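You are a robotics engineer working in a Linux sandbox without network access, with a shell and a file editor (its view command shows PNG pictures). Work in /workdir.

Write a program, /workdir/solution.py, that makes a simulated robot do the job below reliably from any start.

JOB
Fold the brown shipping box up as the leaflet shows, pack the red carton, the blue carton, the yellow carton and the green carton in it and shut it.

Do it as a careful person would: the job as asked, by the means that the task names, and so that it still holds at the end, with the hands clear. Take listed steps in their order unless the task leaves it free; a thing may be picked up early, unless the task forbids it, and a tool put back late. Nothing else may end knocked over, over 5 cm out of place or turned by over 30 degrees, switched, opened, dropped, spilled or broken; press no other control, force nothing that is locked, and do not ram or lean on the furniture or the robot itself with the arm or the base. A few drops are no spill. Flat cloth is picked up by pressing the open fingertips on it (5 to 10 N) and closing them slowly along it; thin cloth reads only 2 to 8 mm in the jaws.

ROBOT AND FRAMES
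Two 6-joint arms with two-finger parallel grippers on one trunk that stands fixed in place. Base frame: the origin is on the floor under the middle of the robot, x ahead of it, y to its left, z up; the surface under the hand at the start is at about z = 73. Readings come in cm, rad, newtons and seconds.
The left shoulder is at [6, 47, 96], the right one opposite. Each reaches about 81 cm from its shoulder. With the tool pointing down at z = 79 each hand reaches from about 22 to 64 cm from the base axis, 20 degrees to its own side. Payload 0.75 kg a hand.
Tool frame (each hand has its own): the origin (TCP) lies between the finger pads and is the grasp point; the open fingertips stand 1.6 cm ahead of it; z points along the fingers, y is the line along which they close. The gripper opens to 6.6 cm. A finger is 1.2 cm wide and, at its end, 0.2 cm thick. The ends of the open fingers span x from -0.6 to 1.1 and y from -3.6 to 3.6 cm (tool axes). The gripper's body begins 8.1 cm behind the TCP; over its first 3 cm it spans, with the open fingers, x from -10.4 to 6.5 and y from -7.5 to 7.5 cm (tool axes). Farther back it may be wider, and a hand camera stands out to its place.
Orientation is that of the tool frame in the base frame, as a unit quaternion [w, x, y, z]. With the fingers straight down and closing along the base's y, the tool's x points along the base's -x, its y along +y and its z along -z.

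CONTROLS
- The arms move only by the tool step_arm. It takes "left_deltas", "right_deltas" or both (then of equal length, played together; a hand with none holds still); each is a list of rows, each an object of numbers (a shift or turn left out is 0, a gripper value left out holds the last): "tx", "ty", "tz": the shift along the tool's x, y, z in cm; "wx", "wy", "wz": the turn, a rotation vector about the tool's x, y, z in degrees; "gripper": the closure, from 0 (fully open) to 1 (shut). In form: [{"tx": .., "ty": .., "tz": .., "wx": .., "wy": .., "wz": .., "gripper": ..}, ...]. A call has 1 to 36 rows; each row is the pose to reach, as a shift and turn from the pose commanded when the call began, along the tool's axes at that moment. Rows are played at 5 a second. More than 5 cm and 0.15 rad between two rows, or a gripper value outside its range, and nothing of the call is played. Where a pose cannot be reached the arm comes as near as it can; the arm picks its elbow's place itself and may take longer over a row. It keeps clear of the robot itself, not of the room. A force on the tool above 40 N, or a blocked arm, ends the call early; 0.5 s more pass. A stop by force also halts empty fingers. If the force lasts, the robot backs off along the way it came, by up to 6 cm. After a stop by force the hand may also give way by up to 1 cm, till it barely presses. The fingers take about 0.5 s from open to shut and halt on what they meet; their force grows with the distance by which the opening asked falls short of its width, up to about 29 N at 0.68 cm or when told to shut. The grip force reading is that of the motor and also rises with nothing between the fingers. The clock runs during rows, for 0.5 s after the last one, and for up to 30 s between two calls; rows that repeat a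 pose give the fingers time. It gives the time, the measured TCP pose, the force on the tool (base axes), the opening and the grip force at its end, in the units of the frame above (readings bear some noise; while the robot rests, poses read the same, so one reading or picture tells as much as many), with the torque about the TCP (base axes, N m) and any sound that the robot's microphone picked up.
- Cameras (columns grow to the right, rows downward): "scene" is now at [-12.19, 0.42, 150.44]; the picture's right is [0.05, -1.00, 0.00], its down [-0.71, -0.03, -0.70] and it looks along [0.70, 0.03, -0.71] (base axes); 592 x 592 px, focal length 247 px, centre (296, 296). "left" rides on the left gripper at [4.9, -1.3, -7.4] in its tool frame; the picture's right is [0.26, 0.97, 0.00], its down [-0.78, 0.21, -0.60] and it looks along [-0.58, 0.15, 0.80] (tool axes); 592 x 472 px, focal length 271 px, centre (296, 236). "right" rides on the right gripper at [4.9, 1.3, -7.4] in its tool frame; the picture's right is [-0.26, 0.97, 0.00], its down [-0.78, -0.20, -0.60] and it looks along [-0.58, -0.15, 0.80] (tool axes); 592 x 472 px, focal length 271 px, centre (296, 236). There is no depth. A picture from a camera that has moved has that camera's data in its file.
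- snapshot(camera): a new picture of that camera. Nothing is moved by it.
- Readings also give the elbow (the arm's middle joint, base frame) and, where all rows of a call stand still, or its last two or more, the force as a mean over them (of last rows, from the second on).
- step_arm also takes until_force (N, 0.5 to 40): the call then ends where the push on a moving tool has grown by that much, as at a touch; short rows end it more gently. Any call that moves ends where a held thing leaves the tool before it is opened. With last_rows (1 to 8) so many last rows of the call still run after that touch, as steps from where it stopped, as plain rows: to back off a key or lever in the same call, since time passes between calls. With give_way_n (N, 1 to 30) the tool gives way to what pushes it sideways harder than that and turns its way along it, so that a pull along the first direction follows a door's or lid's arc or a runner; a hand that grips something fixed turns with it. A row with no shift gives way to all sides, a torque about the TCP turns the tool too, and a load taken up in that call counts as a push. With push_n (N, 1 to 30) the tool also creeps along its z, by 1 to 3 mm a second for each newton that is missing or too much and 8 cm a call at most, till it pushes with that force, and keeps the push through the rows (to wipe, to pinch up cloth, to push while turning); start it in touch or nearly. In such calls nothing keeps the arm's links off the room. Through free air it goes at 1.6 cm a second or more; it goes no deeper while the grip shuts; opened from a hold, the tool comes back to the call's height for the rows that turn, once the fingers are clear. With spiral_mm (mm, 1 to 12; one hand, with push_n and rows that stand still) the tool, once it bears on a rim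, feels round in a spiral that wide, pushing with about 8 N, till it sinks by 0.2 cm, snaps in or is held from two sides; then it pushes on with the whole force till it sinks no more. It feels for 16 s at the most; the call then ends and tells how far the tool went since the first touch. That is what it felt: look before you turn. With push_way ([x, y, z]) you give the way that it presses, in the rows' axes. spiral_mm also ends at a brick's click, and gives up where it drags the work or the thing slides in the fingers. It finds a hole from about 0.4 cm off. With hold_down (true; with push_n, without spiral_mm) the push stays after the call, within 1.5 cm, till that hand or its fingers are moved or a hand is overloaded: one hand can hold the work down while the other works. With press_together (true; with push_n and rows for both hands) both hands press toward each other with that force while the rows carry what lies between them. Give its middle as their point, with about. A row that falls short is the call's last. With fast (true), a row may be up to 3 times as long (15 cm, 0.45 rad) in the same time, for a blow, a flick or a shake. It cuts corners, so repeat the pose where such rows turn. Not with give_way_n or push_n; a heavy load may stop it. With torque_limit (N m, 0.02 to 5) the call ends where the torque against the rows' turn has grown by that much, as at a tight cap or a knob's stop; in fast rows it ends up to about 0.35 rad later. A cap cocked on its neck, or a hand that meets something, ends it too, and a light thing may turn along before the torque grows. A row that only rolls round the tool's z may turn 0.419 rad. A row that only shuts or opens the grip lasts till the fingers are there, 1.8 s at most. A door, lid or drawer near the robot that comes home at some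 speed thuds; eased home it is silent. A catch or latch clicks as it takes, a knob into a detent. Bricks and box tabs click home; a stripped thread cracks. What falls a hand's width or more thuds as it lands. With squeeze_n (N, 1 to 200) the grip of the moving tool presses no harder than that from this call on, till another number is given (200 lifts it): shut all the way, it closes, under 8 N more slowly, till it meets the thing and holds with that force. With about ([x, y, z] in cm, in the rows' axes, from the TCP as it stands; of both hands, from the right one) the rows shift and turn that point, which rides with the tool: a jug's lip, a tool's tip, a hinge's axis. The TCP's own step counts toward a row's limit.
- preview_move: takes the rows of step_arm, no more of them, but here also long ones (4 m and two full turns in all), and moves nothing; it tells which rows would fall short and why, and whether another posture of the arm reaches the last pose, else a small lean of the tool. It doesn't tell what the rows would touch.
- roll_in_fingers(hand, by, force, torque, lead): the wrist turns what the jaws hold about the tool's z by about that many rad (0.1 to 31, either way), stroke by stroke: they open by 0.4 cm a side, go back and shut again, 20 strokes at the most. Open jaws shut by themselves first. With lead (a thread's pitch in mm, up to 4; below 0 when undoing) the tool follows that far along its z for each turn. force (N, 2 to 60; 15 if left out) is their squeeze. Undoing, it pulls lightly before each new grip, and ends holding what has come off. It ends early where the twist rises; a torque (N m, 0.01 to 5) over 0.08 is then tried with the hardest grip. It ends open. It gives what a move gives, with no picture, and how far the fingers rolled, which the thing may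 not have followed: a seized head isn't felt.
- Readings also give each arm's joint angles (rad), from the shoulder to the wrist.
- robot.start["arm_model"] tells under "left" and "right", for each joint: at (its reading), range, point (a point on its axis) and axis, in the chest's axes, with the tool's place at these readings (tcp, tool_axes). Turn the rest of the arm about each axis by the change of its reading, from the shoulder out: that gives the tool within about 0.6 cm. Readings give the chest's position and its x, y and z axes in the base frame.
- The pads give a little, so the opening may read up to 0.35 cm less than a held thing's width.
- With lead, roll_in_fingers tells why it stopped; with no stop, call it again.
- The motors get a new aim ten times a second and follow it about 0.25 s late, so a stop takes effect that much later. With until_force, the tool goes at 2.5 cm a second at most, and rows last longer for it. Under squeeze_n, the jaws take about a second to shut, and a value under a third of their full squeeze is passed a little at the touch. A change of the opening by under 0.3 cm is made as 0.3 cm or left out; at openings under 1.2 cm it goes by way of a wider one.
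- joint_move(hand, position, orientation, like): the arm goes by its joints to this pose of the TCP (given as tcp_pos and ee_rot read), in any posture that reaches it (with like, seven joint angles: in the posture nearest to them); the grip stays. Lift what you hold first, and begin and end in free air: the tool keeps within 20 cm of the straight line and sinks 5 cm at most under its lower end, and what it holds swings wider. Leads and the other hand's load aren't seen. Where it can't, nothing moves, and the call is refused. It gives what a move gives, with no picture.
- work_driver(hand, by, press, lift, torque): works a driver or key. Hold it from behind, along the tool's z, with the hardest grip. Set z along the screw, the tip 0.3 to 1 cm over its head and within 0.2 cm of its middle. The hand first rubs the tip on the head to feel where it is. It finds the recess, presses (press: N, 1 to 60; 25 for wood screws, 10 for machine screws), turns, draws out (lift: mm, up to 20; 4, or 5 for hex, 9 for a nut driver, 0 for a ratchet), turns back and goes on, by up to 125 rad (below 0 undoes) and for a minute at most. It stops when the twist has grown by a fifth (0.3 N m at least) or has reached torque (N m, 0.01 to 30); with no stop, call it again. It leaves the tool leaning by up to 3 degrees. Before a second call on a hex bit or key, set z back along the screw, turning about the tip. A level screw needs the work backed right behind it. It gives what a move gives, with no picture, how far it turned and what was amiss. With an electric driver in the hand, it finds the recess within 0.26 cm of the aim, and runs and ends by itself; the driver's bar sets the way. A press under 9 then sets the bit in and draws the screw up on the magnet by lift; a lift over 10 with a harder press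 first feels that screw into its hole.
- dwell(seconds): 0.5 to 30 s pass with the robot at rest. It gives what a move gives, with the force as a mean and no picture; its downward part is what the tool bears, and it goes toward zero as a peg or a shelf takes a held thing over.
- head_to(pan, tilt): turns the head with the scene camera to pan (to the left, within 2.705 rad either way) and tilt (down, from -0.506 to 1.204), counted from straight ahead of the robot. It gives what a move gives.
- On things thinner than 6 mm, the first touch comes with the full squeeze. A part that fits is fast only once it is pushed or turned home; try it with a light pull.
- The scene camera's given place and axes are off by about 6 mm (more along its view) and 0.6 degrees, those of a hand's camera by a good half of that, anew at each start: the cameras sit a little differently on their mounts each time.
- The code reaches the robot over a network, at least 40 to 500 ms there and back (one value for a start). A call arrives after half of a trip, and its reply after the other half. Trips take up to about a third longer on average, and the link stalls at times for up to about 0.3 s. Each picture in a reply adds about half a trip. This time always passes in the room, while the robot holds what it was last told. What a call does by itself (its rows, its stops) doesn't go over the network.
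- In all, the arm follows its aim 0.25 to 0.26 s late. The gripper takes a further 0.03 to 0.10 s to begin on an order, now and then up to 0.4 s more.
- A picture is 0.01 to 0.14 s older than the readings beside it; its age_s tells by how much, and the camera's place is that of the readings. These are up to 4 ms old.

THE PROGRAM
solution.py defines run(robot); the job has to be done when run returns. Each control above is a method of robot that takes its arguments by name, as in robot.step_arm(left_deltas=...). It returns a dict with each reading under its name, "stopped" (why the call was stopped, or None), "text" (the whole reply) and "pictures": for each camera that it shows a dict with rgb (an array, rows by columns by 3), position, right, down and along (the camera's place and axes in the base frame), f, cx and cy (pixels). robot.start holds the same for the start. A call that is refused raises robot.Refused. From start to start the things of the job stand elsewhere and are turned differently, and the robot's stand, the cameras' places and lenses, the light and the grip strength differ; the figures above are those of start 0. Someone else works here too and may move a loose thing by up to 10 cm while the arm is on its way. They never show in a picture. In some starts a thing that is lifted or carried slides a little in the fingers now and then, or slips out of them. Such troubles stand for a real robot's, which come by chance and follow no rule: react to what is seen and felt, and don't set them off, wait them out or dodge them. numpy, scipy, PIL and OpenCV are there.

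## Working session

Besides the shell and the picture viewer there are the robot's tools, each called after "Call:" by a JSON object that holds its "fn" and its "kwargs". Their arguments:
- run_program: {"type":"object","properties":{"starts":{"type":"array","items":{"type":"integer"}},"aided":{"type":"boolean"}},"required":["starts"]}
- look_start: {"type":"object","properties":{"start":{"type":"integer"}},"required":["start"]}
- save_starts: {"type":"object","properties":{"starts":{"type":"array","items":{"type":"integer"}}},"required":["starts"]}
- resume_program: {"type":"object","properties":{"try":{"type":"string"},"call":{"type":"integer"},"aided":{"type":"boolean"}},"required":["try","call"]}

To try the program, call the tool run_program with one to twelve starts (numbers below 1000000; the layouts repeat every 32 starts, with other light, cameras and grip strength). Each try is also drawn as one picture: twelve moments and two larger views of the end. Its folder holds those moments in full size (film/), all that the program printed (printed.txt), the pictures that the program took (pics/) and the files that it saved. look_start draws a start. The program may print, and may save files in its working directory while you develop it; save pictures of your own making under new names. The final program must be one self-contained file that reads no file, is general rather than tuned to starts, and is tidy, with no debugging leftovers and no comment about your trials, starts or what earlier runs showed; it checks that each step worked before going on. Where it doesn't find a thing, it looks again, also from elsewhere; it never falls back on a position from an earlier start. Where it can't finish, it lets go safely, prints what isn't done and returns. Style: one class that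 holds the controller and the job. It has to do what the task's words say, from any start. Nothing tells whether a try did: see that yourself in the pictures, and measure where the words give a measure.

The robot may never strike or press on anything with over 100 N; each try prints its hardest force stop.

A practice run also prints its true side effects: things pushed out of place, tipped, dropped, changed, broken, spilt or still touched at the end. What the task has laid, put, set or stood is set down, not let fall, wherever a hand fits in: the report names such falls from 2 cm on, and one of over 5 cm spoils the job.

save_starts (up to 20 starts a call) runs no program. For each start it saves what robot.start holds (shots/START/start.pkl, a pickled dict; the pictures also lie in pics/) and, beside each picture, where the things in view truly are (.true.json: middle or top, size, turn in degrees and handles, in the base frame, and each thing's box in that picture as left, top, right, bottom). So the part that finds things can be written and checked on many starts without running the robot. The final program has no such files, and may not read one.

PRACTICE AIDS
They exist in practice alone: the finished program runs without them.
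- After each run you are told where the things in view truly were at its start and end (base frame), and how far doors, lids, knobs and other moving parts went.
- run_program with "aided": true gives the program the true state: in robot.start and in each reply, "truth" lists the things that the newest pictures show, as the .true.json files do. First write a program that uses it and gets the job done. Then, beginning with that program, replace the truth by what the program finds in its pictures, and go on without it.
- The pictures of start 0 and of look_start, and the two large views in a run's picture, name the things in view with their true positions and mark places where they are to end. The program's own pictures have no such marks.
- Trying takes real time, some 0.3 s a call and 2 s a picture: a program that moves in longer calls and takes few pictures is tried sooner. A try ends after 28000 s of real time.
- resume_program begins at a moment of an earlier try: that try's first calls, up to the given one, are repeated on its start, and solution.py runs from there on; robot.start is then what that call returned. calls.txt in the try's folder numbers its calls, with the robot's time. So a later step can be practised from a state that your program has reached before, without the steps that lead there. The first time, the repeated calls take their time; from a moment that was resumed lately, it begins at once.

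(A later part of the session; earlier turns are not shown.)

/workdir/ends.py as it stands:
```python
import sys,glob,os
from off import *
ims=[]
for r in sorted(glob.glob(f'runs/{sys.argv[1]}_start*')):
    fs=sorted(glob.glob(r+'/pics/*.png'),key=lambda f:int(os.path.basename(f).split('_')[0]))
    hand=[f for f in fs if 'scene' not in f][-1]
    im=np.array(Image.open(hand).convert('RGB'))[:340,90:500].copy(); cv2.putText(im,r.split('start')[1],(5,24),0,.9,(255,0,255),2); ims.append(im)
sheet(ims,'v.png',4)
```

Call:
{"fn": "run_program", "kwargs": {"starts": [120,125,129,131,135,137,139,142,145,149,154,158]}}

```text
start 120: the program ran to its end; ended at 1511 s after 619 calls; force stops 0; side effects: none; picture: runs/093_start120/film.png
truly, at the start (base frame, cm): brown shipping box middle [45.3, 8.3, 73.1], turned 168.0 degrees; red carton middle [40.0, 32.8, 74.2], turned 179.0 degrees; brown shipping box inside top [45.3, 8.1, 73.3], turned 168.0 degrees; blue carton middle [30.5, 40.2, 74.2], turned 108.0 degrees; yellow carton middle [45.4, -32.6, 73.9], turned 139.0 degrees; green carton middle [36.1, -31.8, 74.1], turned -164.0 degrees; brown shipping box right front ear middle [35.7, 21.3, 73.1], turned to -0.0 degrees (shut 90.0, open 0.0); brown shipping box right lid wing middle [30.2, -9.9, 73.1], turned to 0.0 degrees (shut 90.0, open 0.0); brown shipping box lid middle [41.1, -11.9, 73.1], turned to 0.0 degrees (shut 90.0, open 0.0); brown shipping box wall top middle [48.1, 21.3, 73.1], turned to -0.0 degrees (shut 90.0, open 0.0); brown shipping box right side middle [33.5, 10.8, 73.1], turned to 0.0 degrees (shut 90.0, open 0.0); brown shipping box inner wall middle [48.6, 24.0, 73.1], turned to 0.0 degrees (shut 90.0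, open 0.0); brown shipping box front wall middle [47.5, 18.6, 73.1], turned to -0.0 degrees (shut 90.0, open 0.0); brown shipping box lid flap middle [39.1, -21.3, 73.1], turned to 0.0 degrees (shut 90.0, open 0.0); brown shipping box right back ear middle [31.4, 0.5, 73.1], turned to 0.0 degrees (shut 90.0, open 0.0); brown shipping box back wall middle [43.1, -2.1, 73.1], turned to -0.0 degrees (shut 90.0, open 0.0)
truly, at the end (base frame, cm): brown shipping box middle [40.6, 15.0, 73.1], turned -178.0 degrees; brown shipping box inside top [40.6, 14.8, 73.3], turned -178.0 degrees; brown shipping box wall top middle [40.3, 22.9, 78.0], turned to 87.8 degrees (shut 90.0, open 0.0); brown shipping box front wall middle [40.3, 23.2, 75.6], turned to 89.4 degrees (shut 90.0, open 0.0); brown shipping box inner wall middle [40.3, 22.5, 75.6], turned to 91.4 degrees (shut 90.0, open 0.0); brown shipping box lid flap middle [40.3, 22.0, 75.5], turned to 85.6 degrees (shut 90.0, open 0.0); brown shipping box right side middle [31.0, 14.6, 75.6], turned to 89.6 degrees (shut 90.0, open 0.0); brown shipping box right lid wing middle [31.5, 14.2, 75.9], turned to 92.8 degrees (shut 90.0, open 0.0); brown shipping box lid middle [40.6, 14.3, 77.7], turned to 94.1 degrees (shut 90.0, open 0.0); brown shipping box left side middle [50.3, 15.4, 75.6], turned to 89.6 degrees (shut 90.0, open 0.0); brown shipping box back wall middle [41.0, 6.7, 75.6], turned to 87.5 degrees (shut 90.0, open 0.0)
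truly, parts that move: brown shipping box right front ear turns from 90 (shut) to 0 (open) degrees: -0 at the start, -28.9 to 154.6 on the way, 89.6 at the end; brown shipping box right lid wing turns from 90 (shut) to 0 (open) degrees: 0 at the start, 0 to 165.1 on the way, 92.8 at the end; brown shipping box lid turns from 90 (shut) to 0 (open) degrees: 0 at the start, -0.3 to 94.1 on the way, 94.1 at the end; brown shipping box wall top turns from 90 (shut) to 0 (open) degrees: -0 at the start, -0 to 97.5 on the way, 87.8 at the end; brown shipping box right side turns from 90 (shut) to 0 (open) degrees: 0 at the start, 0 to 148.1 on the way, 89.6 at the end; brown shipping box inner wall turns from 90 (shut) to 0 (open) degrees: 0 at the start, 0 to 110 on the way, 91.4 at the end; brown shipping box front wall turns from 90 (shut) to 0 (open) degrees: -0 at the start, -0.1 to 90.5 on the way, 89.4 at the end; brown shipping box lid flap turns from 90 (shut) to 0 (open) degrees: 0 at the start, 0 to 97.6 on the way, 85.6 at the end
The box is folded, packed and shut.

start 125: the program ran to its end; ended at 1563 s after 718 calls; force stops 0; side effects: none; picture: runs/093_start125/film.png
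truly, at the start (base frame, cm): brown shipping box middle [38.5, 22.3, 73.1], turned -154.0 degrees; red carton middle [54.5, 52.8, 74.2], turned 162.0 degrees; brown shipping box inside top [38.6, 22.2, 73.3], turned -154.0 degrees; blue carton middle [35.9, 47.1, 74.2], turned -25.0 degrees; yellow carton middle [32.1, -14.8, 73.9], turned -41.0 degrees; green carton middle [30.7, -32.3, 74.1], turned 112.0 degrees; brown shipping box right back ear middle [32.3, 7.6, 73.1], turned to 0.0 degrees (shut 90.0, open 0.0); brown shipping box right lid wing middle [37.8, -1.3, 73.1], turned to 0.0 degrees (shut 90.0, open 0.0); brown shipping box right side middle [27.7, 17.0, 73.1], turned to 0.0 degrees (shut 90.0, open 0.0); brown shipping box back wall middle [43.2, 12.8, 73.1], turned to -0.0 degrees (shut 90.0, open 0.0); brown shipping box left front ear middle [44.6, 37.3, 73.1], turned to -0.0 degrees (shut 90.0, open 0.0); brown shipping box lid middle [47.6, 3.8, 73.1], turned to 0.0 degrees (shut 90.0, open 0.0); brown shipping box front wall middle [33.9, 31.8, 73.1], turned to -0.0 degrees (shut 90.0, open 0.0); brown shipping box wall top middle [32.7, 34.3, 73.1], turned to -0.0 degrees (shut 90.0, open 0.0); brown shipping box inner wall middle [31.5, 36.7, 73.1], turned to 0.0 degrees (shut 90.0, open 0.0); brown shipping box left side middle [49.4, 27.6, 73.1], turned to 0.0 degrees (shut 90.0, open 0.0)
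truly, at the end (base frame, cm): brown shipping box middle [40.1, 15.4, 73.1], turned -178.0 degrees; brown shipping box inside top [40.1, 15.3, 73.3], turned -178.0 degrees; brown shipping box wall top middle [39.8, 23.3, 78.0], turned to 89.0 degrees (shut 90.0, open 0.0); brown shipping box front wall middle [39.8, 23.6, 75.6], turned to 89.4 degrees (shut 90.0, open 0.0); brown shipping box inner wall middle [39.8, 22.9, 75.6], turned to 90.1 degrees (shut 90.0, open 0.0); brown shipping box lid flap middle [39.9, 22.5, 75.6], turned to 85.9 degrees (shut 90.0, open 0.0); brown shipping box right side middle [30.5, 15.1, 75.6], turned to 89.5 degrees (shut 90.0, open 0.0); brown shipping box right lid wing middle [31.1, 14.7, 75.9], turned to 94.6 degrees (shut 90.0, open 0.0); brown shipping box lid middle [40.1, 14.7, 77.8], turned to 93.8 degrees (shut 90.0, open 0.0); brown shipping box left side middle [49.8, 15.8, 75.6], turned to 89.5 degrees (shut 90.0, open 0.0); brown shipping box back wall middle [40.4, 7.2, 75.6], turned to 87.5 degrees (shut 90.0, open 0.0)
truly, parts that move: brown shipping box right back ear turns from 90 (shut) to 0 (open) degrees: 0 at the start, -29.5 to 154.3 on the way, 89.4 at the end; brown shipping box right lid wing turns from 90 (shut) to 0 (open) degrees: 0 at the start, 0 to 170.2 on the way, 94.6 at the end; brown shipping box right side turns from 90 (shut) to 0 (open) degrees: 0 at the start, 0 to 148.2 on the way, 89.5 at the end; brown shipping box back wall turns from 90 (shut) to 0 (open) degrees: -0 at the start, -1 to 90.5 on the way, 87.5 at the end; brown shipping box left front ear turns from 90 (shut) to 0 (open) degrees: -0 at the start, -23.1 to 153.7 on the way, 89.6 at the end; brown shipping box lid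 turns from 90 (shut) to 0 (open) degrees: 0 at the start, -1.9 to 93.8 on the way, 93.8 at the end; brown shipping box front wall turns from 90 (shut) to 0 (open) degrees: -0 at the start, -0.1 to 90.5 on the way, 89.4 at the end; brown shipping box wall top turns from 90 (shut) to 0 (open) degrees: -0 at the start, -0 to 97.3 on the way, 89 at the end
The box is folded, packed and shut.

start 129: the program ran to its end; ended at 1557 s after 638 calls; force stops 0; side effects: none; picture: runs/093_start129/film.png
truly, at the start (base frame, cm): brown shipping box middle [34.8, 9.0, 73.1], turned -175.0 degrees; red carton middle [23.3, 41.7, 74.2], turned -160.0 degrees; brown shipping box inside top [34.8, 8.8, 73.3], turned -175.0 degrees; blue carton middle [35.0, 41.2, 74.2], turned 138.0 degrees; yellow carton middle [32.0, -32.4, 73.9], turned -172.0 degrees; green carton middle [53.6, -36.3, 74.1], turned 92.0 degrees; brown shipping box right back ear middle [23.7, -2.5, 73.1], turned to 0.0 degrees (shut 90.0, open 0.0); brown shipping box right lid wing middle [25.5, -12.8, 73.1], turned to 0.0 degrees (shut 90.0, open 0.0); brown shipping box back wall middle [35.7, -1.5, 73.1], turned to -0.0 degrees (shut 90.0, open 0.0); brown shipping box lid middle [36.5, -11.5, 73.1], turned to 0.0 degrees (shut 90.0, open 0.0); brown shipping box right side middle [22.8, 8.0, 73.1], turned to 0.0 degrees (shut 90.0, open 0.0); brown shipping box inner wall middle [33.4, 25.0, 73.1], turned to 0.0 degrees (shut 90.0, open 0.0); brown shipping box wall top middle [33.7, 22.3, 73.1], turned to -0.0 degrees (shut 90.0, open 0.0); brown shipping box lid flap middle [37.3, -21.1, 73.1], turned to 0.0 degrees (shut 90.0, open 0.0); brown shipping box left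 front ear middle [45.9, 20.7, 73.1], turned to -0.0 degrees (shut 90.0, open 0.0); brown shipping box front wall middle [33.9, 19.6, 73.1], turned to -0.0 degrees (shut 90.0, open 0.0)
truly, at the end (base frame, cm): brown shipping box middle [39.7, 15.5, 73.1], turned -178.0 degrees; brown shipping box inside top [39.7, 15.3, 73.3], turned -178.0 degrees; brown shipping box wall top middle [39.3, 23.3, 78.0], turned to 89.4 degrees (shut 90.0, open 0.0); brown shipping box front wall middle [39.3, 23.6, 75.6], turned to 89.4 degrees (shut 90.0, open 0.0); brown shipping box inner wall middle [39.3, 22.9, 75.6], turned to 89.8 degrees (shut 90.0, open 0.0); brown shipping box lid flap middle [39.4, 22.6, 75.3], turned to 88.0 degrees (shut 90.0, open 0.0); brown shipping box right side middle [30.0, 15.0, 75.6], turned to 89.4 degrees (shut 90.0, open 0.0); brown shipping box right lid wing middle [30.6, 14.8, 75.8], turned to 94.7 degrees (shut 90.0, open 0.0); brown shipping box lid middle [39.7, 15.0, 77.6], turned to 92.2 degrees (shut 90.0, open 0.0); brown shipping box right back ear middle [33.0, 7.3, 75.6], turned to 89.8 degrees (shut 90.0, open 0.0); brown shipping box left side middle [49.3, 15.9, 75.6], turned to 89.4 degrees (shut 90.0, open 0.0); brown shipping box back wall middle [40.0, 7.3, 75.6], turned to 90.3 degrees (shut 90.0, open 0.0)
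truly, parts that move: brown shipping box right back ear turns from 90 (shut) to 0 (open) degrees: 0 at the start, -35 to 154.1 on the way, 89.8 at the end; brown shipping box right lid wing turns from 90 (shut) to 0 (open) degrees: 0 at the start, 0 to 170.6 on the way, 94.7 at the end; brown shipping box back wall turns from 90 (shut) to 0 (open) degrees: -0 at the start, -0.9 to 90.5 on the way, 90.3 at the end; brown shipping box lid turns from 90 (shut) to 0 (open) degrees: 0 at the start, -1.8 to 92.2 on the way, 92.2 at the end; brown shipping box right side turns from 90 (shut) to 0 (open) degrees: 0 at the start, 0 to 149.8 on the way, 89.4 at the end; brown shipping box inner wall turns from 90 (shut) to 0 (open) degrees: 0 at the start, 0 to 109.9 on the way, 89.8 at the end; brown shipping box wall top turns from 90 (shut) to 0 (open) degrees: -0 at the start, -0 to 97.5 on the way, 89.4 at the end; brown shipping box lid flap turns from 90 (shut) to 0 (open) degrees: 0 at the start, 0 to 105.4 on the way, 88 at the end
The box is folded, packed and shut.

start 131: the program ran to its end; ended at 1711 s after 684 calls; force stops 1, the hardest at 46 N; side effects: none; picture: runs/093_start131/film.png
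truly, at the start (base frame, cm): brown shipping box middle [44.2, 9.6, 73.1], turned 146.0 degrees; red carton middle [28.1, 25.9, 74.2], turned 93.0 degrees; brown shipping box inside top [44.1, 9.5, 73.3], turned 146.0 degrees; blue carton middle [33.9, 35.0, 74.2], turned -121.0 degrees; yellow carton middle [31.0, -33.3, 73.9], turned 157.0 degrees; green carton middle [53.1, -13.5, 74.1], turned 34.0 degrees; brown shipping box right front ear middle [40.1, 25.2, 73.1], turned to -0.0 degrees (shut 90.0, open 0.0); brown shipping box right side middle [34.2, 16.3, 73.1], turned to 0.0 degrees (shut 90.0, open 0.0); brown shipping box front wall middle [50.1, 18.4, 73.1], turned to -0.0 degrees (shut 90.0, open 0.0); brown shipping box wall top middle [51.6, 20.7, 73.1], turned to -0.0 degrees (shut 90.0, open 0.0); brown shipping box inner wall middle [53.1, 22.9, 73.1], turned to 0.0 degrees (shut 90.0, open 0.0); brown shipping box right back ear middle [28.3, 7.6, 73.1], turned to 0.0 degrees (shut 90.0, open 0.0); brown shipping box lid middle [32.7, -7.5, 73.1], turned to 0.0 degrees (shut 90.0, open 0.0); brown shipping box right lid wing middle [23.4, -1.7, 73.1], turned to 0.0 degrees (shut 90.0, open 0.0); brown shipping box lid flap middle [27.4, -15.5, 73.1], turned to 0.0 degrees (shut 90.0, open 0.0); brown shipping box back wall middle [38.3, 0.8, 73.1], turned to -0.0 degrees (shut 90.0, open 0.0)
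truly, at the end (base frame, cm): brown shipping box middle [39.7, 14.9, 73.1], turned -178.0 degrees; brown shipping box inside top [39.7, 14.7, 73.3], turned -178.0 degrees; brown shipping box wall top middle [39.4, 22.7, 78.0], turned to 89.3 degrees (shut 90.0, open 0.0); brown shipping box front wall middle [39.4, 23.1, 75.6], turned to 89.4 degrees (shut 90.0, open 0.0); brown shipping box inner wall middle [39.4, 22.4, 75.6], turned to 89.9 degrees (shut 90.0, open 0.0); brown shipping box lid flap middle [39.5, 22.0, 75.3], turned to 87.8 degrees (shut 90.0, open 0.0); brown shipping box right side middle [30.1, 14.5, 75.6], turned to 89.5 degrees (shut 90.0, open 0.0); brown shipping box right lid wing middle [30.7, 14.3, 75.8], turned to 93.7 degrees (shut 90.0, open 0.0); brown shipping box lid middle [39.7, 14.4, 77.6], turned to 92.4 degrees (shut 90.0, open 0.0); brown shipping box left side middle [49.4, 15.3, 75.6], turned to 89.4 degrees (shut 90.0, open 0.0); brown shipping box back wall middle [40.0, 6.7, 75.6], turned to 90.0 degrees (shut 90.0, open 0.0)
truly, parts that move: brown shipping box right front ear turns from 90 (shut) to 0 (open) degrees: -0 at the start, -29.1 to 154.1 on the way, 89.6 at the end; brown shipping box right side turns from 90 (shut) to 0 (open) degrees: 0 at the start, 0 to 148.2 on the way, 89.5 at the end; brown shipping box front wall turns from 90 (shut) to 0 (open) degrees: -0 at the start, -0.1 to 90.5 on the way, 89.4 at the end; brown shipping box wall top turns from 90 (shut) to 0 (open) degrees: -0 at the start, -0 to 97.5 on the way, 89.3 at the end; brown shipping box inner wall turns from 90 (shut) to 0 (open) degrees: 0 at the start, 0 to 109.2 on the way, 89.9 at the end; brown shipping box right back ear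 turns from 90 (shut) to 0 (open) degrees: 0 at the start, -29.6 to 154.1 on the way, 89.9 at the end; brown shipping box lid turns from 90 (shut) to 0 (open) degrees: 0 at the start, -2 to 92.4 on the way, 92.4 at the end; brown shipping box right lid wing turns from 90 (shut) to 0 (open) degrees: 0 at the start, 0 to 167.6 on the way, 93.7 at the end
moving the red carton aside: stopped in row 2 (left hand): the force on the tool passed its limit at 46 N (the readings are from after the stop); the commanded pose is now the measured one
The box is folded, packed and shut.

start 135: the program ran to its end; ended at 1385 s after 628 calls; force stops 0; side effects: none; picture: runs/093_start135/film.png
truly, at the start (base frame, cm): brown shipping box middle [45.7, -7.8, 73.1], turned 27.0 degrees; red carton middle [31.6, 29.3, 74.2], turned -46.0 degrees; brown shipping box inside top [45.6, -7.7, 73.3], turned 27.0 degrees; blue carton middle [34.7, 38.7, 74.2], turned -82.0 degrees; yellow carton middle [38.9, -38.3, 73.9], turned -171.0 degrees; green carton middle [68.1, -29.0, 74.1], turned 176.0 degrees; brown shipping box lid middle [36.2, 10.5, 73.1], turned to -0.0 degrees (shut 90.0, open 0.0); brown shipping box right lid wing middle [45.9, 15.9, 73.1], turned to 0.0 degrees (shut 90.0, open 0.0); brown shipping box lid flap middle [31.9, 19.1, 73.1], turned to 0.0 degrees (shut 90.0, open 0.0); brown shipping box back wall middle [40.8, 1.6, 73.1], turned to -0.0 degrees (shut 90.0, open 0.0); brown shipping box right back ear middle [51.6, 7.0, 73.1], turned to 0.0 degrees (shut 90.0, open 0.0); brown shipping box left lid wing middle [26.3, 5.8, 73.1], turned to 0.0 degrees (shut 90.0, open 0.0); brown shipping box left front ear middle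 [39.9, -22.9, 73.1], turned to -0.0 degrees (shut 90.0, open 0.0); brown shipping box left side middle [34.9, -13.3, 73.1], turned to 0.0 degrees (shut 90.0, open 0.0); brown shipping box left back ear middle [30.2, -4.0, 73.1], turned to 0.0 degrees (shut 90.0, open 0.0); brown shipping box front wall middle [50.5, -17.2, 73.1], turned to -0.0 degrees (shut 90.0, open 0.0)
truly, at the end (base frame, cm): brown shipping box middle [39.4, -15.3, 73.1], turned -2.0 degrees; red carton middle [42.9, -12.7, 74.5], turned -93.0 degrees; blue carton middle [36.5, -12.3, 74.5], turned -2.0 degrees; yellow carton middle [43.5, -18.6, 74.2], turned -2.0 degrees; green carton middle [36.0, -18.5, 74.4], turned 178.0 degrees; brown shipping box wall top middle [39.1, -23.1, 78.0], turned to 89.6 degrees (shut 90.0, open 0.0); brown shipping box left front ear middle [32.4, -22.8, 75.6], turned to 89.6 degrees (shut 90.0, open 0.0); brown shipping box front wall middle [39.1, -23.5, 75.6], turned to 89.4 degrees (shut 90.0, open 0.0); brown shipping box inner wall middle [39.1, -22.7, 75.6], turned to 89.6 degrees (shut 90.0, open 0.0); brown shipping box lid flap middle [39.1, -22.4, 75.4], turned to 87.0 degrees (shut 90.0, open 0.0); brown shipping box left side middle [29.8, -14.9, 75.6], turned to 89.5 degrees (shut 90.0, open 0.0); brown shipping box left lid wing middle [30.4, -14.6, 75.8], turned to 94.8 degrees (shut 90.0, open 0.0); brown shipping box right front ear middle [45.8, -23.4, 75.6], turned to 89.6 degrees (shut 90.0, open 0.0); brown shipping box lid middle [39.5, -14.7, 77.7], turned to 93.1 degrees (shut 90.0, open 0.0); brown shipping box right lid wing middle [48.5, -15.3, 75.8], turned to 94.9 degrees (shut 90.0, open 0.0); brown shipping box left back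 ear middle [32.8, -7.2, 75.6], turned to 89.6 degrees (shut 90.0, open 0.0)
truly, parts that move: brown shipping box lid turns from 90 (shut) to 0 (open) degrees: -0 at the start, -2.1 to 93.1 on the way, 93.1 at the end; brown shipping box right lid wing turns from 90 (shut) to 0 (open) degrees: 0 at the start, 0 to 172 on the way, 94.9 at the end; brown shipping box lid flap turns from 90 (shut) to 0 (open) degrees: 0 at the start, 0 to 101.6 on the way, 87 at the end; brown shipping box back wall turns from 90 (shut) to 0 (open) degrees: -0 at the start, -0.9 to 90.5 on the way, 89.2 at the end; brown shipping box right back ear turns from 90 (shut) to 0 (open) degrees: 0 at the start, -24.3 to 153.1 on the way, 89.5 at the end; brown shipping box left lid wing turns from 90 (shut) to 0 (open) degrees: 0 at the start, 0 to 171.6 on the way, 94.8 at the end; brown shipping box left front ear turns from 90 (shut) to 0 (open) degrees: -0 at the start, -41 to 154.1 on the way, 89.6 at the end; brown shipping box left side turns from 90 (shut) to 0 (open) degrees: 0 at the start, 0 to 150.1 on the way, 89.5 at the end
The box is folded, packed and shut.

start 137: the program ran to its end; ended at 1454 s after 658 calls; force stops 0; side effects: none; picture: runs/093_start137/film.png
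truly, at the start (base frame, cm): brown shipping box middle [39.0, 15.7, 73.1], turned 164.0 degrees; red carton middle [33.9, 45.6, 74.2], turned 113.0 degrees; brown shipping box inside top [38.9, 15.6, 73.3], turned 164.0 degrees; blue carton middle [57.9, 37.3, 74.2], turned 1.0 degrees; yellow carton middle [33.3, -22.2, 73.9], turned -108.0 degrees; green carton middle [56.4, -32.1, 74.1], turned -90.0 degrees; brown shipping box lid middle [33.3, -4.1, 73.1], turned to -0.0 degrees (shut 90.0, open 0.0); brown shipping box front wall middle [41.9, 25.9, 73.1], turned to -0.0 degrees (shut 90.0, open 0.0); brown shipping box wall top middle [42.7, 28.5, 73.1], turned to -0.0 degrees (shut 90.0, open 0.0); brown shipping box lid flap middle [30.6, -13.3, 73.1], turned to 0.0 degrees (shut 90.0, open 0.0); brown shipping box inner wall middle [43.4, 31.1, 73.1], turned to -0.0 degrees (shut 90.0, open 0.0); brown shipping box left lid wing middle [43.8, -7.4, 73.1], turned to 0.0 degrees (shut 90.0, open 0.0); brown shipping box right front ear middle [30.4, 29.4, 73.1], turned to -0.0 degrees (shut 90.0, open 0.0); brown shipping box back wall middle [36.0, 5.6, 73.1], turned to -0.0 degrees (shut 90.0, open 0.0); brown shipping box right lid wing middle [22.6, -1.3, 73.1], turned to 0.0 degrees (shut 90.0, open 0.0); brown shipping box right side middle [27.4, 19.1, 73.1], turned to 0.0 degrees (shut 90.0, open 0.0)
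truly, at the end (base frame, cm): brown shipping box inside top [40.0, 14.8, 73.3], turned -177.0 degrees; brown shipping box wall top middle [39.7, 22.9, 78.0], turned to 88.8 degrees (shut 90.0, open 0.0); brown shipping box front wall middle [39.6, 23.2, 75.6], turned to 89.4 degrees (shut 90.0, open 0.0); brown shipping box inner wall middle [39.7, 22.5, 75.6], turned to 90.3 degrees (shut 90.0, open 0.0); brown shipping box lid flap middle [39.7, 22.1, 75.3], turned to 86.3 degrees (shut 90.0, open 0.0); brown shipping box right side middle [30.3, 14.6, 75.6], turned to 89.5 degrees (shut 90.0, open 0.0); brown shipping box right lid wing middle [31.0, 14.2, 75.8], turned to 94.5 degrees (shut 90.0, open 0.0); brown shipping box lid middle [40.0, 14.4, 77.6], turned to 93.7 degrees (shut 90.0, open 0.0); brown shipping box left side middle [49.7, 15.5, 75.6], turned to 89.5 degrees (shut 90.0, open 0.0); brown shipping box right back ear middle [33.4, 6.9, 75.6], turned to 89.5 degrees (shut 90.0, open 0.0); brown shipping box back wall middle [40.4, 6.8, 75.6], turned to 88.8 degrees (shut 90.0, open 0.0)
truly, parts that move: brown shipping box lid turns from 90 (shut) to 0 (open) degrees: -0 at the start, -1.9 to 93.7 on the way, 93.7 at the end; brown shipping box front wall turns from 90 (shut) to 0 (open) degrees: -0 at the start, -0.1 to 90.3 on the way, 89.4 at the end; brown shipping box wall top turns from 90 (shut) to 0 (open) degrees: -0 at the start, -0 to 97.4 on the way, 88.8 at the end; brown shipping box lid flap turns from 90 (shut) to 0 (open) degrees: 0 at the start, 0 to 103.7 on the way, 86.3 at the end; brown shipping box inner wall turns from 90 (shut) to 0 (open) degrees: -0 at the start, -0 to 108.8 on the way, 90.3 at the end; brown shipping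 box left lid wing turns from 90 (shut) to 0 (open) degrees: 0 at the start, 0 to 169.3 on the way, 93.7 at the end; brown shipping box right front ear turns from 90 (shut) to 0 (open) degrees: -0 at the start, -39 to 154 on the way, 89.6 at the end; brown shipping box back wall turns from 90 (shut) to 0 (open) degrees: -0 at the start, -0.9 to 90.5 on the way, 88.8 at the end
The box is folded, packed and shut.

start 139: the program ran to its end; ended at 1487 s after 668 calls; force stops 0; side effects: none; picture: runs/093_start139/film.png
truly, at the start (base frame, cm): brown shipping box middle [39.6, 11.0, 73.1], turned -163.0 degrees; red carton middle [26.4, 35.4, 74.2], turned -37.0 degrees; brown shipping box inside top [39.7, 10.8, 73.3], turned -163.0 degrees; blue carton middle [34.1, 38.0, 74.2], turned -97.0 degrees; yellow carton middle [35.9, -36.1, 73.9], turned 166.0 degrees; green carton middle [29.0, -20.2, 74.1], turned 8.0 degrees; brown shipping box right back ear middle [31.1, -2.6, 73.1], turned to 0.0 degrees (shut 90.0, open 0.0); brown shipping box right lid wing middle [35.1, -12.3, 73.1], turned to 0.0 degrees (shut 90.0, open 0.0); brown shipping box back wall middle [42.7, 0.8, 73.1], turned to -0.0 degrees (shut 90.0, open 0.0); brown shipping box lid middle [45.6, -8.8, 73.1], turned to 0.0 degrees (shut 90.0, open 0.0); brown shipping box wall top middle [35.8, 23.7, 73.1], turned to -0.0 degrees (shut 90.0, open 0.0); brown shipping box inner wall middle [35.0, 26.3, 73.1], turned to 0.0 degrees (shut 90.0, open 0.0); brown shipping box front wall middle [36.6, 21.1, 73.1], turned to -0.0 degrees (shut 90.0, open 0.0); brown shipping box right side middle [28.1, 7.5, 73.1], turned to 0.0 degrees (shut 90.0, open 0.0);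 brown shipping box right front ear middle [25.0, 17.8, 73.1], turned to -0.0 degrees (shut 90.0, open 0.0); brown shipping box lid flap middle [48.4, -18.0, 73.1], turned to 0.0 degrees (shut 90.0, open 0.0)
truly, at the end (base frame, cm): brown shipping box middle [39.2, 15.4, 73.1], turned -178.0 degrees; brown shipping box inside top [39.2, 15.2, 73.3], turned -178.0 degrees; brown shipping box wall top middle [38.9, 23.2, 78.0], turned to 89.0 degrees (shut 90.0, open 0.0); brown shipping box front wall middle [38.9, 23.6, 75.6], turned to 89.4 degrees (shut 90.0, open 0.0); brown shipping box inner wall middle [38.9, 22.8, 75.6], turned to 90.2 degrees (shut 90.0, open 0.0); brown shipping box lid flap middle [38.9, 22.4, 75.3], turned to 86.0 degrees (shut 90.0, open 0.0); brown shipping box right side middle [29.5, 15.0, 75.6], turned to 89.5 degrees (shut 90.0, open 0.0); brown shipping box right lid wing middle [30.1, 14.6, 75.8], turned to 93.2 degrees (shut 90.0, open 0.0); brown shipping box lid middle [39.2, 14.7, 77.6], turned to 93.9 degrees (shut 90.0, open 0.0); brown shipping box left side middle [48.9, 15.8, 75.6], turned to 89.5 degrees (shut 90.0, open 0.0); brown shipping box back wall middle [39.5, 7.2, 75.6], turned to 88.5 degrees (shut 90.0, open 0.0)
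truly, parts that move: brown shipping box right back ear turns from 90 (shut) to 0 (open) degrees: 0 at the start, -27.7 to 154.2 on the way, 89.5 at the end; brown shipping box right lid wing turns from 90 (shut) to 0 (open) degrees: 0 at the start, 0 to 167 on the way, 93.2 at the end; brown shipping box back wall turns from 90 (shut) to 0 (open) degrees: -0 at the start, -1.1 to 90.5 on the way, 88.5 at the end; brown shipping box lid turns from 90 (shut) to 0 (open) degrees: 0 at the start, -2 to 93.9 on the way, 93.9 at the end; brown shipping box wall top turns from 90 (shut) to 0 (open) degrees: -0 at the start, -0 to 97.5 on the way, 89 at the end; brown shipping box inner wall turns from 90 (shut) to 0 (open) degrees: 0 at the start, 0 to 108.9 on the way, 90.2 at the end; brown shipping box front wall turns from 90 (shut) to 0 (open) degrees: -0 at the start, -0.4 to 90.5 on the way, 89.4 at the end; brown shipping box right side turns from 90 (shut) to 0 (open) degrees: 0 at the start, 0 to 147.1 on the way, 89.5 at the end
The box is folded, packed and shut.

start 142: the program ran to its end; ended at 1376 s after 608 calls; force stops 0; side effects: none; picture: runs/093_start142/film.png
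truly, at the start (base frame, cm): brown shipping box middle [46.5, -1.1, 73.1], turned -164.0 degrees; red carton middle [38.3, 36.0, 74.2], turned 62.0 degrees; brown shipping box inside top [46.6, -1.3, 73.3], turned -164.0 degrees; blue carton middle [47.1, 40.1, 74.2], turned 139.0 degrees; yellow carton middle [35.0, -36.2, 73.9], turned -103.0 degrees; green carton middle [50.9, -39.5, 74.1], turned -27.0 degrees; brown shipping box right back ear middle [37.8, -14.5, 73.1], turned to 0.0 degrees (shut 90.0, open 0.0); brown shipping box right side middle [34.9, -4.4, 73.1], turned to 0.0 degrees (shut 90.0, open 0.0); brown shipping box right lid wing middle [41.5, -24.3, 73.1], turned to 0.0 degrees (shut 90.0, open 0.0); brown shipping box back wall middle [49.4, -11.3, 73.1], turned to -0.0 degrees (shut 90.0, open 0.0); brown shipping box right front ear middle [32.0, 6.0, 73.1], turned to -0.0 degrees (shut 90.0, open 0.0); brown shipping box inner wall middle [42.2, 14.3, 73.1], turned to 0.0 degrees (shut 90.0, open 0.0); brown shipping box lid middle [52.1, -21.0, 73.1], turned to 0.0 degrees (shut 90.0, open 0.0); brown shipping box wall top middle [42.9, 11.7, 73.1], turned to -0.0 degrees (shut 90.0, open 0.0); brown shipping box front wall middle [43.7, 9.1, 73.1], turned to -0.0 degrees (shut 90.0, open 0.0); brown shipping box lid flap middle [54.7, -30.2, 73.1], turned to 0.0 degrees (shut 90.0, open 0.0)
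truly, at the end (base frame, cm): brown shipping box middle [40.0, 16.6, 73.1], turned -179.0 degrees; brown shipping box inside top [40.0, 16.4, 73.3], turned -179.0 degrees; brown shipping box wall top middle [39.8, 24.5, 78.0], turned to 89.2 degrees (shut 90.0, open 0.0); brown shipping box front wall middle [39.8, 24.8, 75.6], turned to 89.4 degrees (shut 90.0, open 0.0); brown shipping box inner wall middle [39.8, 24.1, 75.6], turned to 89.9 degrees (shut 90.0, open 0.0); brown shipping box lid flap middle [39.8, 23.7, 75.3], turned to 86.4 degrees (shut 90.0, open 0.0); brown shipping box right side middle [30.3, 16.4, 75.6], turned to 89.5 degrees (shut 90.0, open 0.0); brown shipping box right lid wing middle [30.9, 16.0, 75.8], turned to 93.2 degrees (shut 90.0, open 0.0); brown shipping box lid middle [40.0, 16.0, 77.6], turned to 93.5 degrees (shut 90.0, open 0.0); brown shipping box left side middle [49.6, 16.8, 75.6], turned to 89.5 degrees (shut 90.0, open 0.0); brown shipping box back wall middle [40.2, 8.4, 75.6], turned to 88.9 degrees (shut 90.0, open 0.0)
truly, parts that move: brown shipping box right back ear turns from 90 (shut) to 0 (open) degrees: 0 at the start, -34.9 to 153.7 on the way, 89.5 at the end; brown shipping box right side turns from 90 (shut) to 0 (open) degrees: 0 at the start, 0 to 149.8 on the way, 89.5 at the end; brown shipping box right lid wing turns from 90 (shut) to 0 (open) degrees: 0 at the start, 0 to 168 on the way, 93.2 at the end; brown shipping box back wall turns from 90 (shut) to 0 (open) degrees: -0 at the start, -0.9 to 90.5 on the way, 88.9 at the end; brown shipping box right front ear turns from 90 (shut) to 0 (open) degrees: -0 at the start, -34.5 to 154.1 on the way, 89.6 at the end; brown shipping box inner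 wall turns from 90 (shut) to 0 (open) degrees: 0 at the start, 0 to 105.4 on the way, 89.9 at the end; brown shipping box lid turns from 90 (shut) to 0 (open) degrees: 0 at the start, -0.4 to 93.5 on the way, 93.5 at the end; brown shipping box wall top turns from 90 (shut) to 0 (open) degrees: -0 at the start, -0 to 97.5 on the way, 89.2 at the end
The box is folded, packed and shut.

start 145: the program ran to its end; ended at 1496 s after 632 calls; force stops 0; side effects: none; picture: runs/093_start145/film.png
truly, at the start (base frame, cm): brown shipping box middle [44.6, 0.8, 73.1], turned -162.0 degrees; red carton middle [33.4, 40.8, 74.2], turned 139.0 degrees; brown shipping box inside top [44.7, 0.6, 73.3], turned -162.0 degrees; blue carton middle [51.1, 37.3, 74.2], turned -75.0 degrees; yellow carton middle [33.5, -23.9, 73.9], turned 76.0 degrees; green carton middle [52.5, -38.6, 74.1], turned -172.0 degrees; brown shipping box inner wall middle [39.7, 16.0, 73.1], turned to 0.0 degrees (shut 90.0, open 0.0); brown shipping box right front ear middle [29.9, 7.3, 73.1], turned to -0.0 degrees (shut 90.0, open 0.0); brown shipping box wall top middle [40.5, 13.4, 73.1], turned to -0.0 degrees (shut 90.0, open 0.0); brown shipping box front wall middle [41.4, 10.8, 73.1], turned to -0.0 degrees (shut 90.0, open 0.0); brown shipping box right back ear middle [36.4, -12.9, 73.1], turned to 0.0 degrees (shut 90.0, open 0.0); brown shipping box right side middle [33.1, -2.9, 73.1], turned to 0.0 degrees (shut 90.0, open 0.0); brown shipping box right lid wing middle [40.6, -22.5, 73.1], turned to 0.0 degrees (shut 90.0, open 0.0); brown shipping box left front ear middle [52.8, 14.7, 73.1], turned to -0.0 degrees (shut 90.0, open 0.0); brown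 shipping box back wall middle [47.9, -9.3, 73.1], turned to -0.0 degrees (shut 90.0, open 0.0); brown shipping box lid middle [51.0, -18.9, 73.1], turned to 0.0 degrees (shut 90.0, open 0.0)
truly, at the end (base frame, cm): brown shipping box middle [39.8, 15.3, 73.1], turned -178.0 degrees; brown shipping box inside top [39.8, 15.1, 73.3], turned -178.0 degrees; brown shipping box wall top middle [39.5, 23.1, 78.0], turned to 88.9 degrees (shut 90.0, open 0.0); brown shipping box front wall middle [39.5, 23.4, 75.6], turned to 89.4 degrees (shut 90.0, open 0.0); brown shipping box inner wall middle [39.5, 22.7, 75.6], turned to 90.2 degrees (shut 90.0, open 0.0); brown shipping box lid flap middle [39.5, 22.4, 75.3], turned to 87.1 degrees (shut 90.0, open 0.0); brown shipping box right side middle [30.1, 14.9, 75.6], turned to 89.5 degrees (shut 90.0, open 0.0); brown shipping box right lid wing middle [30.7, 14.6, 75.8], turned to 92.7 degrees (shut 90.0, open 0.0); brown shipping box lid middle [39.8, 14.7, 77.6], turned to 93.0 degrees (shut 90.0, open 0.0); brown shipping box left side middle [49.4, 15.6, 75.6], turned to 89.5 degrees (shut 90.0, open 0.0); brown shipping box back wall middle [40.1, 7.1, 75.6], turned to 89.5 degrees (shut 90.0, open 0.0)
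truly, parts that move: brown shipping box inner wall turns from 90 (shut) to 0 (open) degrees: 0 at the start, 0 to 113.7 on the way, 90.2 at the end; brown shipping box right front ear turns from 90 (shut) to 0 (open) degrees: -0 at the start, -31.3 to 154 on the way, 89.6 at the end; brown shipping box wall top turns from 90 (shut) to 0 (open) degrees: -0 at the start, -0 to 97.5 on the way, 88.9 at the end; brown shipping box front wall turns from 90 (shut) to 0 (open) degrees: -0 at the start, -0.1 to 90.6 on the way, 89.4 at the end; brown shipping box right back ear turns from 90 (shut) to 0 (open) degrees: 0 at the start, -31.5 to 154 on the way, 89.5 at the end; brown shipping box right side turns from 90 (shut) to 0 (open) degrees: 0 at the start, 0 to 148.7 on the way, 89.5 at the end; brown shipping box right lid wing turns from 90 (shut) to 0 (open) degrees: 0 at the start, 0 to 166.1 on the way, 92.7 at the end; brown shipping box left front ear turns from 90 (shut) to 0 (open) degrees: -0 at the start, -24.3 to 153.4 on the way, 89.6 at the end
rolling the front wall: the box is not where it was
The box is folded, packed and shut.

start 149: the program ran to its end; ended at 1614 s after 686 calls; force stops 0; side effects: none; picture: runs/093_start149/film.png
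truly, at the start (base frame, cm): brown shipping box middle [35.3, -6.3, 73.1], turned 165.0 degrees; red carton middle [29.3, 27.3, 74.2], turned -119.0 degrees; brown shipping box inside top [35.2, -6.4, 73.3], turned 165.0 degrees; blue carton middle [51.9, 29.9, 74.2], turned -65.0 degrees; yellow carton middle [49.4, -41.3, 73.9], turned -169.0 degrees; green carton middle [58.9, -32.7, 74.1], turned 119.0 degrees; brown shipping box back wall middle [32.5, -16.5, 73.1], turned to -0.0 degrees (shut 90.0, open 0.0); brown shipping box left back ear middle [44.1, -19.6, 73.1], turned to 0.0 degrees (shut 90.0, open 0.0); brown shipping box lid middle [29.9, -26.2, 73.1], turned to 0.0 degrees (shut 90.0, open 0.0); brown shipping box left lid wing middle [40.5, -29.4, 73.1], turned to 0.0 degrees (shut 90.0, open 0.0); brown shipping box left side middle [46.9, -9.4, 73.1], turned to 0.0 degrees (shut 90.0, open 0.0); brown shipping box right back ear middle [20.9, -13.3, 73.1], turned to 0.0 degrees (shut 90.0, open 0.0); brown shipping box wall top middle [38.7, 6.6, 73.1], turned to -0.0 degrees (shut 90.0, open 0.0); brown shipping box front wall middle [38.0, 3.9, 73.1], turned to -0.0 degrees (shut 90.0, open 0.0); brown shipping box inner wall middle [39.4, 9.2, 73.1], turned to 0.0 degrees (shut 90.0, open 0.0); brown shipping box lid flap middle [27.4, -35.5, 73.1], turned to 0.0 degrees (shut 90.0, open 0.0)
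truly, at the end (base frame, cm): brown shipping box middle [39.5, 14.8, 73.1], turned -178.0 degrees; brown shipping box inside top [39.5, 14.7, 73.3], turned -178.0 degrees; brown shipping box wall top middle [39.2, 22.7, 78.0], turned to 88.7 degrees (shut 90.0, open 0.0); brown shipping box front wall middle [39.2, 23.0, 75.6], turned to 89.4 degrees (shut 90.0, open 0.0); brown shipping box inner wall middle [39.3, 22.3, 75.6], turned to 90.5 degrees (shut 90.0, open 0.0); brown shipping box lid flap middle [39.3, 21.9, 75.4], turned to 88.0 degrees (shut 90.0, open 0.0); brown shipping box right side middle [29.8, 14.5, 75.6], turned to 89.4 degrees (shut 90.0, open 0.0); brown shipping box right lid wing middle [30.4, 14.3, 75.8], turned to 94.4 degrees (shut 90.0, open 0.0); brown shipping box lid middle [39.5, 14.3, 77.7], turned to 92.2 degrees (shut 90.0, open 0.0); brown shipping box left side middle [49.1, 15.1, 75.6], turned to 89.4 degrees (shut 90.0, open 0.0); brown shipping box back wall middle [39.7, 6.7, 75.6], turned to 90.0 degrees (shut 90.0, open 0.0)
truly, parts that move: brown shipping box back wall turns from 90 (shut) to 0 (open) degrees: -0 at the start, -0.9 to 90.5 on the way, 90 at the end; brown shipping box left back ear turns from 90 (shut) to 0 (open) degrees: 0 at the start, -21 to 152 on the way, 89.6 at the end; brown shipping box lid turns from 90 (shut) to 0 (open) degrees: 0 at the start, -0.3 to 92.2 on the way, 92.2 at the end; brown shipping box left lid wing turns from 90 (shut) to 0 (open) degrees: 0 at the start, 0 to 169.6 on the way, 94.1 at the end; brown shipping box left side turns from 90 (shut) to 0 (open) degrees: 0 at the start, 0 to 143.7 on the way, 89.4 at the end; brown shipping box right back ear turns from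 90 (shut) to 0 (open) degrees: 0 at the start, -27.8 to 153.9 on the way, 89.9 at the end; brown shipping box wall top turns from 90 (shut) to 0 (open) degrees: -0 at the start, -0 to 97.2 on the way, 88.7 at the end; brown shipping box front wall turns from 90 (shut) to 0 (open) degrees: -0 at the start, -0.1 to 90.3 on the way, 89.4 at the end
The box is folded, packed and shut.

start 154: the program ran to its end; ended at 1653 s after 653 calls; force stops 0; side effects: none; picture: runs/093_start154/film.png
truly, at the start (base frame, cm): brown shipping box middle [44.1, 14.8, 73.1], turned 163.0 degrees; red carton middle [48.4, 41.4, 74.2], turned -172.0 degrees; brown shipping box inside top [44.0, 14.7, 73.3], turned 163.0 degrees; blue carton middle [39.0, 41.4, 74.2], turned -172.0 degrees; yellow carton middle [38.2, -24.6, 73.9], turned 31.0 degrees; green carton middle [60.6, -22.4, 74.1], turned -75.0 degrees; brown shipping box right lid wing middle [27.2, -1.8, 73.1], turned to 0.0 degrees (shut 90.0, open 0.0); brown shipping box lid middle [37.9, -4.8, 73.1], turned to 0.0 degrees (shut 90.0, open 0.0); brown shipping box lid flap middle [35.0, -14.0, 73.1], turned to 0.0 degrees (shut 90.0, open 0.0); brown shipping box right front ear middle [35.8, 28.7, 73.1], turned to -0.0 degrees (shut 90.0, open 0.0); brown shipping box inner wall middle [48.9, 30.1, 73.1], turned to 0.0 degrees (shut 90.0, open 0.0); brown shipping box wall top middle [48.0, 27.5, 73.1], turned to -0.0 degrees (shut 90.0, open 0.0); brown shipping box right back ear middle [29.4, 8.4, 73.1], turned to 0.0 degrees (shut 90.0, open 0.0); brown shipping box front wall middle [47.2, 24.9, 73.1], turned to -0.0 degrees (shut 90.0, open 0.0); brown shipping box back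 wall middle [40.9, 4.7, 73.1], turned to -0.0 degrees (shut 90.0, open 0.0); brown shipping box right side middle [32.5, 18.5, 73.1], turned to 0.0 degrees (shut 90.0, open 0.0)
truly, at the end (base frame, cm): brown shipping box middle [39.5, 15.4, 73.1], turned -178.0 degrees; brown shipping box inside top [39.5, 15.3, 73.3], turned -178.0 degrees; brown shipping box wall top middle [39.2, 23.3, 78.0], turned to 88.9 degrees (shut 90.0, open 0.0); brown shipping box front wall middle [39.2, 23.6, 75.6], turned to 89.4 degrees (shut 90.0, open 0.0); brown shipping box inner wall middle [39.2, 22.9, 75.6], turned to 90.3 degrees (shut 90.0, open 0.0); brown shipping box lid flap middle [39.2, 22.5, 75.4], turned to 85.6 degrees (shut 90.0, open 0.0); brown shipping box right side middle [29.8, 15.1, 75.6], turned to 89.6 degrees (shut 90.0, open 0.0); brown shipping box right lid wing middle [30.5, 14.7, 75.8], turned to 94.1 degrees (shut 90.0, open 0.0); brown shipping box lid middle [39.5, 14.8, 77.6], turned to 94.2 degrees (shut 90.0, open 0.0); brown shipping box left side middle [49.2, 15.8, 75.6], turned to 89.6 degrees (shut 90.0, open 0.0); brown shipping box back wall middle [39.8, 7.2, 75.6], turned to 88.1 degrees (shut 90.0, open 0.0)
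truly, parts that move: brown shipping box right lid wing turns from 90 (shut) to 0 (open) degrees: 0 at the start, 0 to 168.2 on the way, 94.1 at the end; brown shipping box lid turns from 90 (shut) to 0 (open) degrees: 0 at the start, -1.8 to 94.2 on the way, 94.2 at the end; brown shipping box lid flap turns from 90 (shut) to 0 (open) degrees: 0 at the start, 0 to 99.8 on the way, 85.6 at the end; brown shipping box right front ear turns from 90 (shut) to 0 (open) degrees: -0 at the start, -35.6 to 154 on the way, 89.6 at the end; brown shipping box inner wall turns from 90 (shut) to 0 (open) degrees: 0 at the start, 0 to 108.4 on the way, 90.3 at the end; brown shipping box wall top turns from 90 (shut) to 0 (open) degrees: -0 at the start, -0 to 97.4 on the way, 88.9 at the end; brown shipping box right back ear turns from 90 (shut) to 0 (open) degrees: 0 at the start, -36.1 to 153.7 on the way, 89.8 at the end; brown shipping box front wall turns from 90 (shut) to 0 (open) degrees: -0 at the start, -0.1 to 90.3 on the way, 89.4 at the end
The box is folded, packed and shut.

start 158: the program ran to its end; ended at 1525 s after 679 calls; force stops 0; side effects: none; picture: runs/093_start158/film.png
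truly, at the start (base frame, cm): brown shipping box middle [39.4, 4.6, 73.1], turned -165.0 degrees; red carton middle [71.9, 24.1, 74.2], turned 126.0 degrees; brown shipping box inside top [39.4, 4.4, 73.3], turned -165.0 degrees; blue carton middle [51.6, 38.0, 74.2], turned -44.0 degrees; yellow carton middle [36.8, -33.4, 73.9], turned -125.0 degrees; green carton middle [47.6, -47.6, 74.1], turned -50.0 degrees; brown shipping box front wall middle [36.6, 14.8, 73.1], turned to -0.0 degrees (shut 90.0, open 0.0); brown shipping box wall top middle [35.9, 17.4, 73.1], turned to -0.0 degrees (shut 90.0, open 0.0); brown shipping box inner wall middle [35.1, 20.0, 73.1], turned to 0.0 degrees (shut 90.0, open 0.0); brown shipping box right front ear middle [24.9, 11.7, 73.1], turned to -0.0 degrees (shut 90.0, open 0.0); brown shipping box right side middle [27.7, 1.4, 73.1], turned to 0.0 degrees (shut 90.0, open 0.0); brown shipping box left front ear middle [48.2, 18.1, 73.1], turned to -0.0 degrees (shut 90.0, open 0.0); brown shipping box right lid wing middle [34.3, -18.5, 73.1], turned to 0.0 degrees (shut 90.0, open 0.0); brown shipping box right back ear middle [30.5, -8.8, 73.1], turned to 0.0 degrees (shut 90.0, open 0.0); brown shipping box left side middle [51.0, 7.8, 73.1], turned to 0.0 degrees (shut 90.0, open 0.0); brown shipping box lid middle [44.8, -15.3, 73.1], turned to 0.0 degrees (shut 90.0, open 0.0)
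truly, at the end (base frame, cm): brown shipping box middle [39.5, 15.2, 73.1], turned -178.0 degrees; brown shipping box inside top [39.5, 15.0, 73.3], turned -178.0 degrees; brown shipping box wall top middle [39.1, 23.0, 78.0], turned to 89.1 degrees (shut 90.0, open 0.0); brown shipping box front wall middle [39.1, 23.4, 75.6], turned to 89.4 degrees (shut 90.0, open 0.0); brown shipping box inner wall middle [39.2, 22.7, 75.6], turned to 90.0 degrees (shut 90.0, open 0.0); brown shipping box lid flap middle [39.2, 22.3, 75.3], turned to 87.0 degrees (shut 90.0, open 0.0); brown shipping box right side middle [29.8, 14.8, 75.6], turned to 89.5 degrees (shut 90.0, open 0.0); brown shipping box right lid wing middle [30.4, 14.5, 75.8], turned to 94.9 degrees (shut 90.0, open 0.0); brown shipping box lid middle [39.5, 14.6, 77.6], turned to 93.1 degrees (shut 90.0, open 0.0); brown shipping box left side middle [49.1, 15.6, 75.6], turned to 89.5 degrees (shut 90.0, open 0.0); brown shipping box back wall middle [39.8, 7.0, 75.6], turned to 89.4 degrees (shut 90.0, open 0.0)
truly, parts that move: brown shipping box front wall turns from 90 (shut) to 0 (open) degrees: -0 at the start, -0.1 to 90.5 on the way, 89.4 at the end; brown shipping box wall top turns from 90 (shut) to 0 (open) degrees: -0 at the start, -0 to 97.6 on the way, 89.1 at the end; brown shipping box inner wall turns from 90 (shut) to 0 (open) degrees: 0 at the start, 0 to 110.2 on the way, 90 at the end; brown shipping box right front ear turns from 90 (shut) to 0 (open) degrees: -0 at the start, -30.9 to 154.1 on the way, 89.6 at the end; brown shipping box right side turns from 90 (shut) to 0 (open) degrees: 0 at the start, 0 to 148.8 on the way, 89.5 at the end; brown shipping box left front ear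 turns from 90 (shut) to 0 (open) degrees: -0 at the start, -31.2 to 153.1 on the way, 89.6 at the end; brown shipping box right lid wing turns from 90 (shut) to 0 (open) degrees: 0 at the start, 0 to 167 on the way, 94.9 at the end; brown shipping box right back ear turns from 90 (shut) to 0 (open) degrees: 0 at the start, -31.3 to 153.7 on the way, 89.5 at the end
The box is folded, packed and shut.
```

```bash
cd /workdir; python3 ends.py 093; cp v.png ends093.png; ls runs/093_start131; cat runs/093_start131/printed.txt; grep -n -i -B6 -A4 'stop' runs/093_start131/calls.txt | cut -c1-260 | head -60
```

```text
calls.txt
film
film.png
pics
printed.txt
solution.py
moving the red carton aside: stopped in row 2 (left hand): the force on the tool passed its limit at 46 N (the readings are from after the stop); the commanded pose is now the measured one
The box is folded, packed and shut.
```

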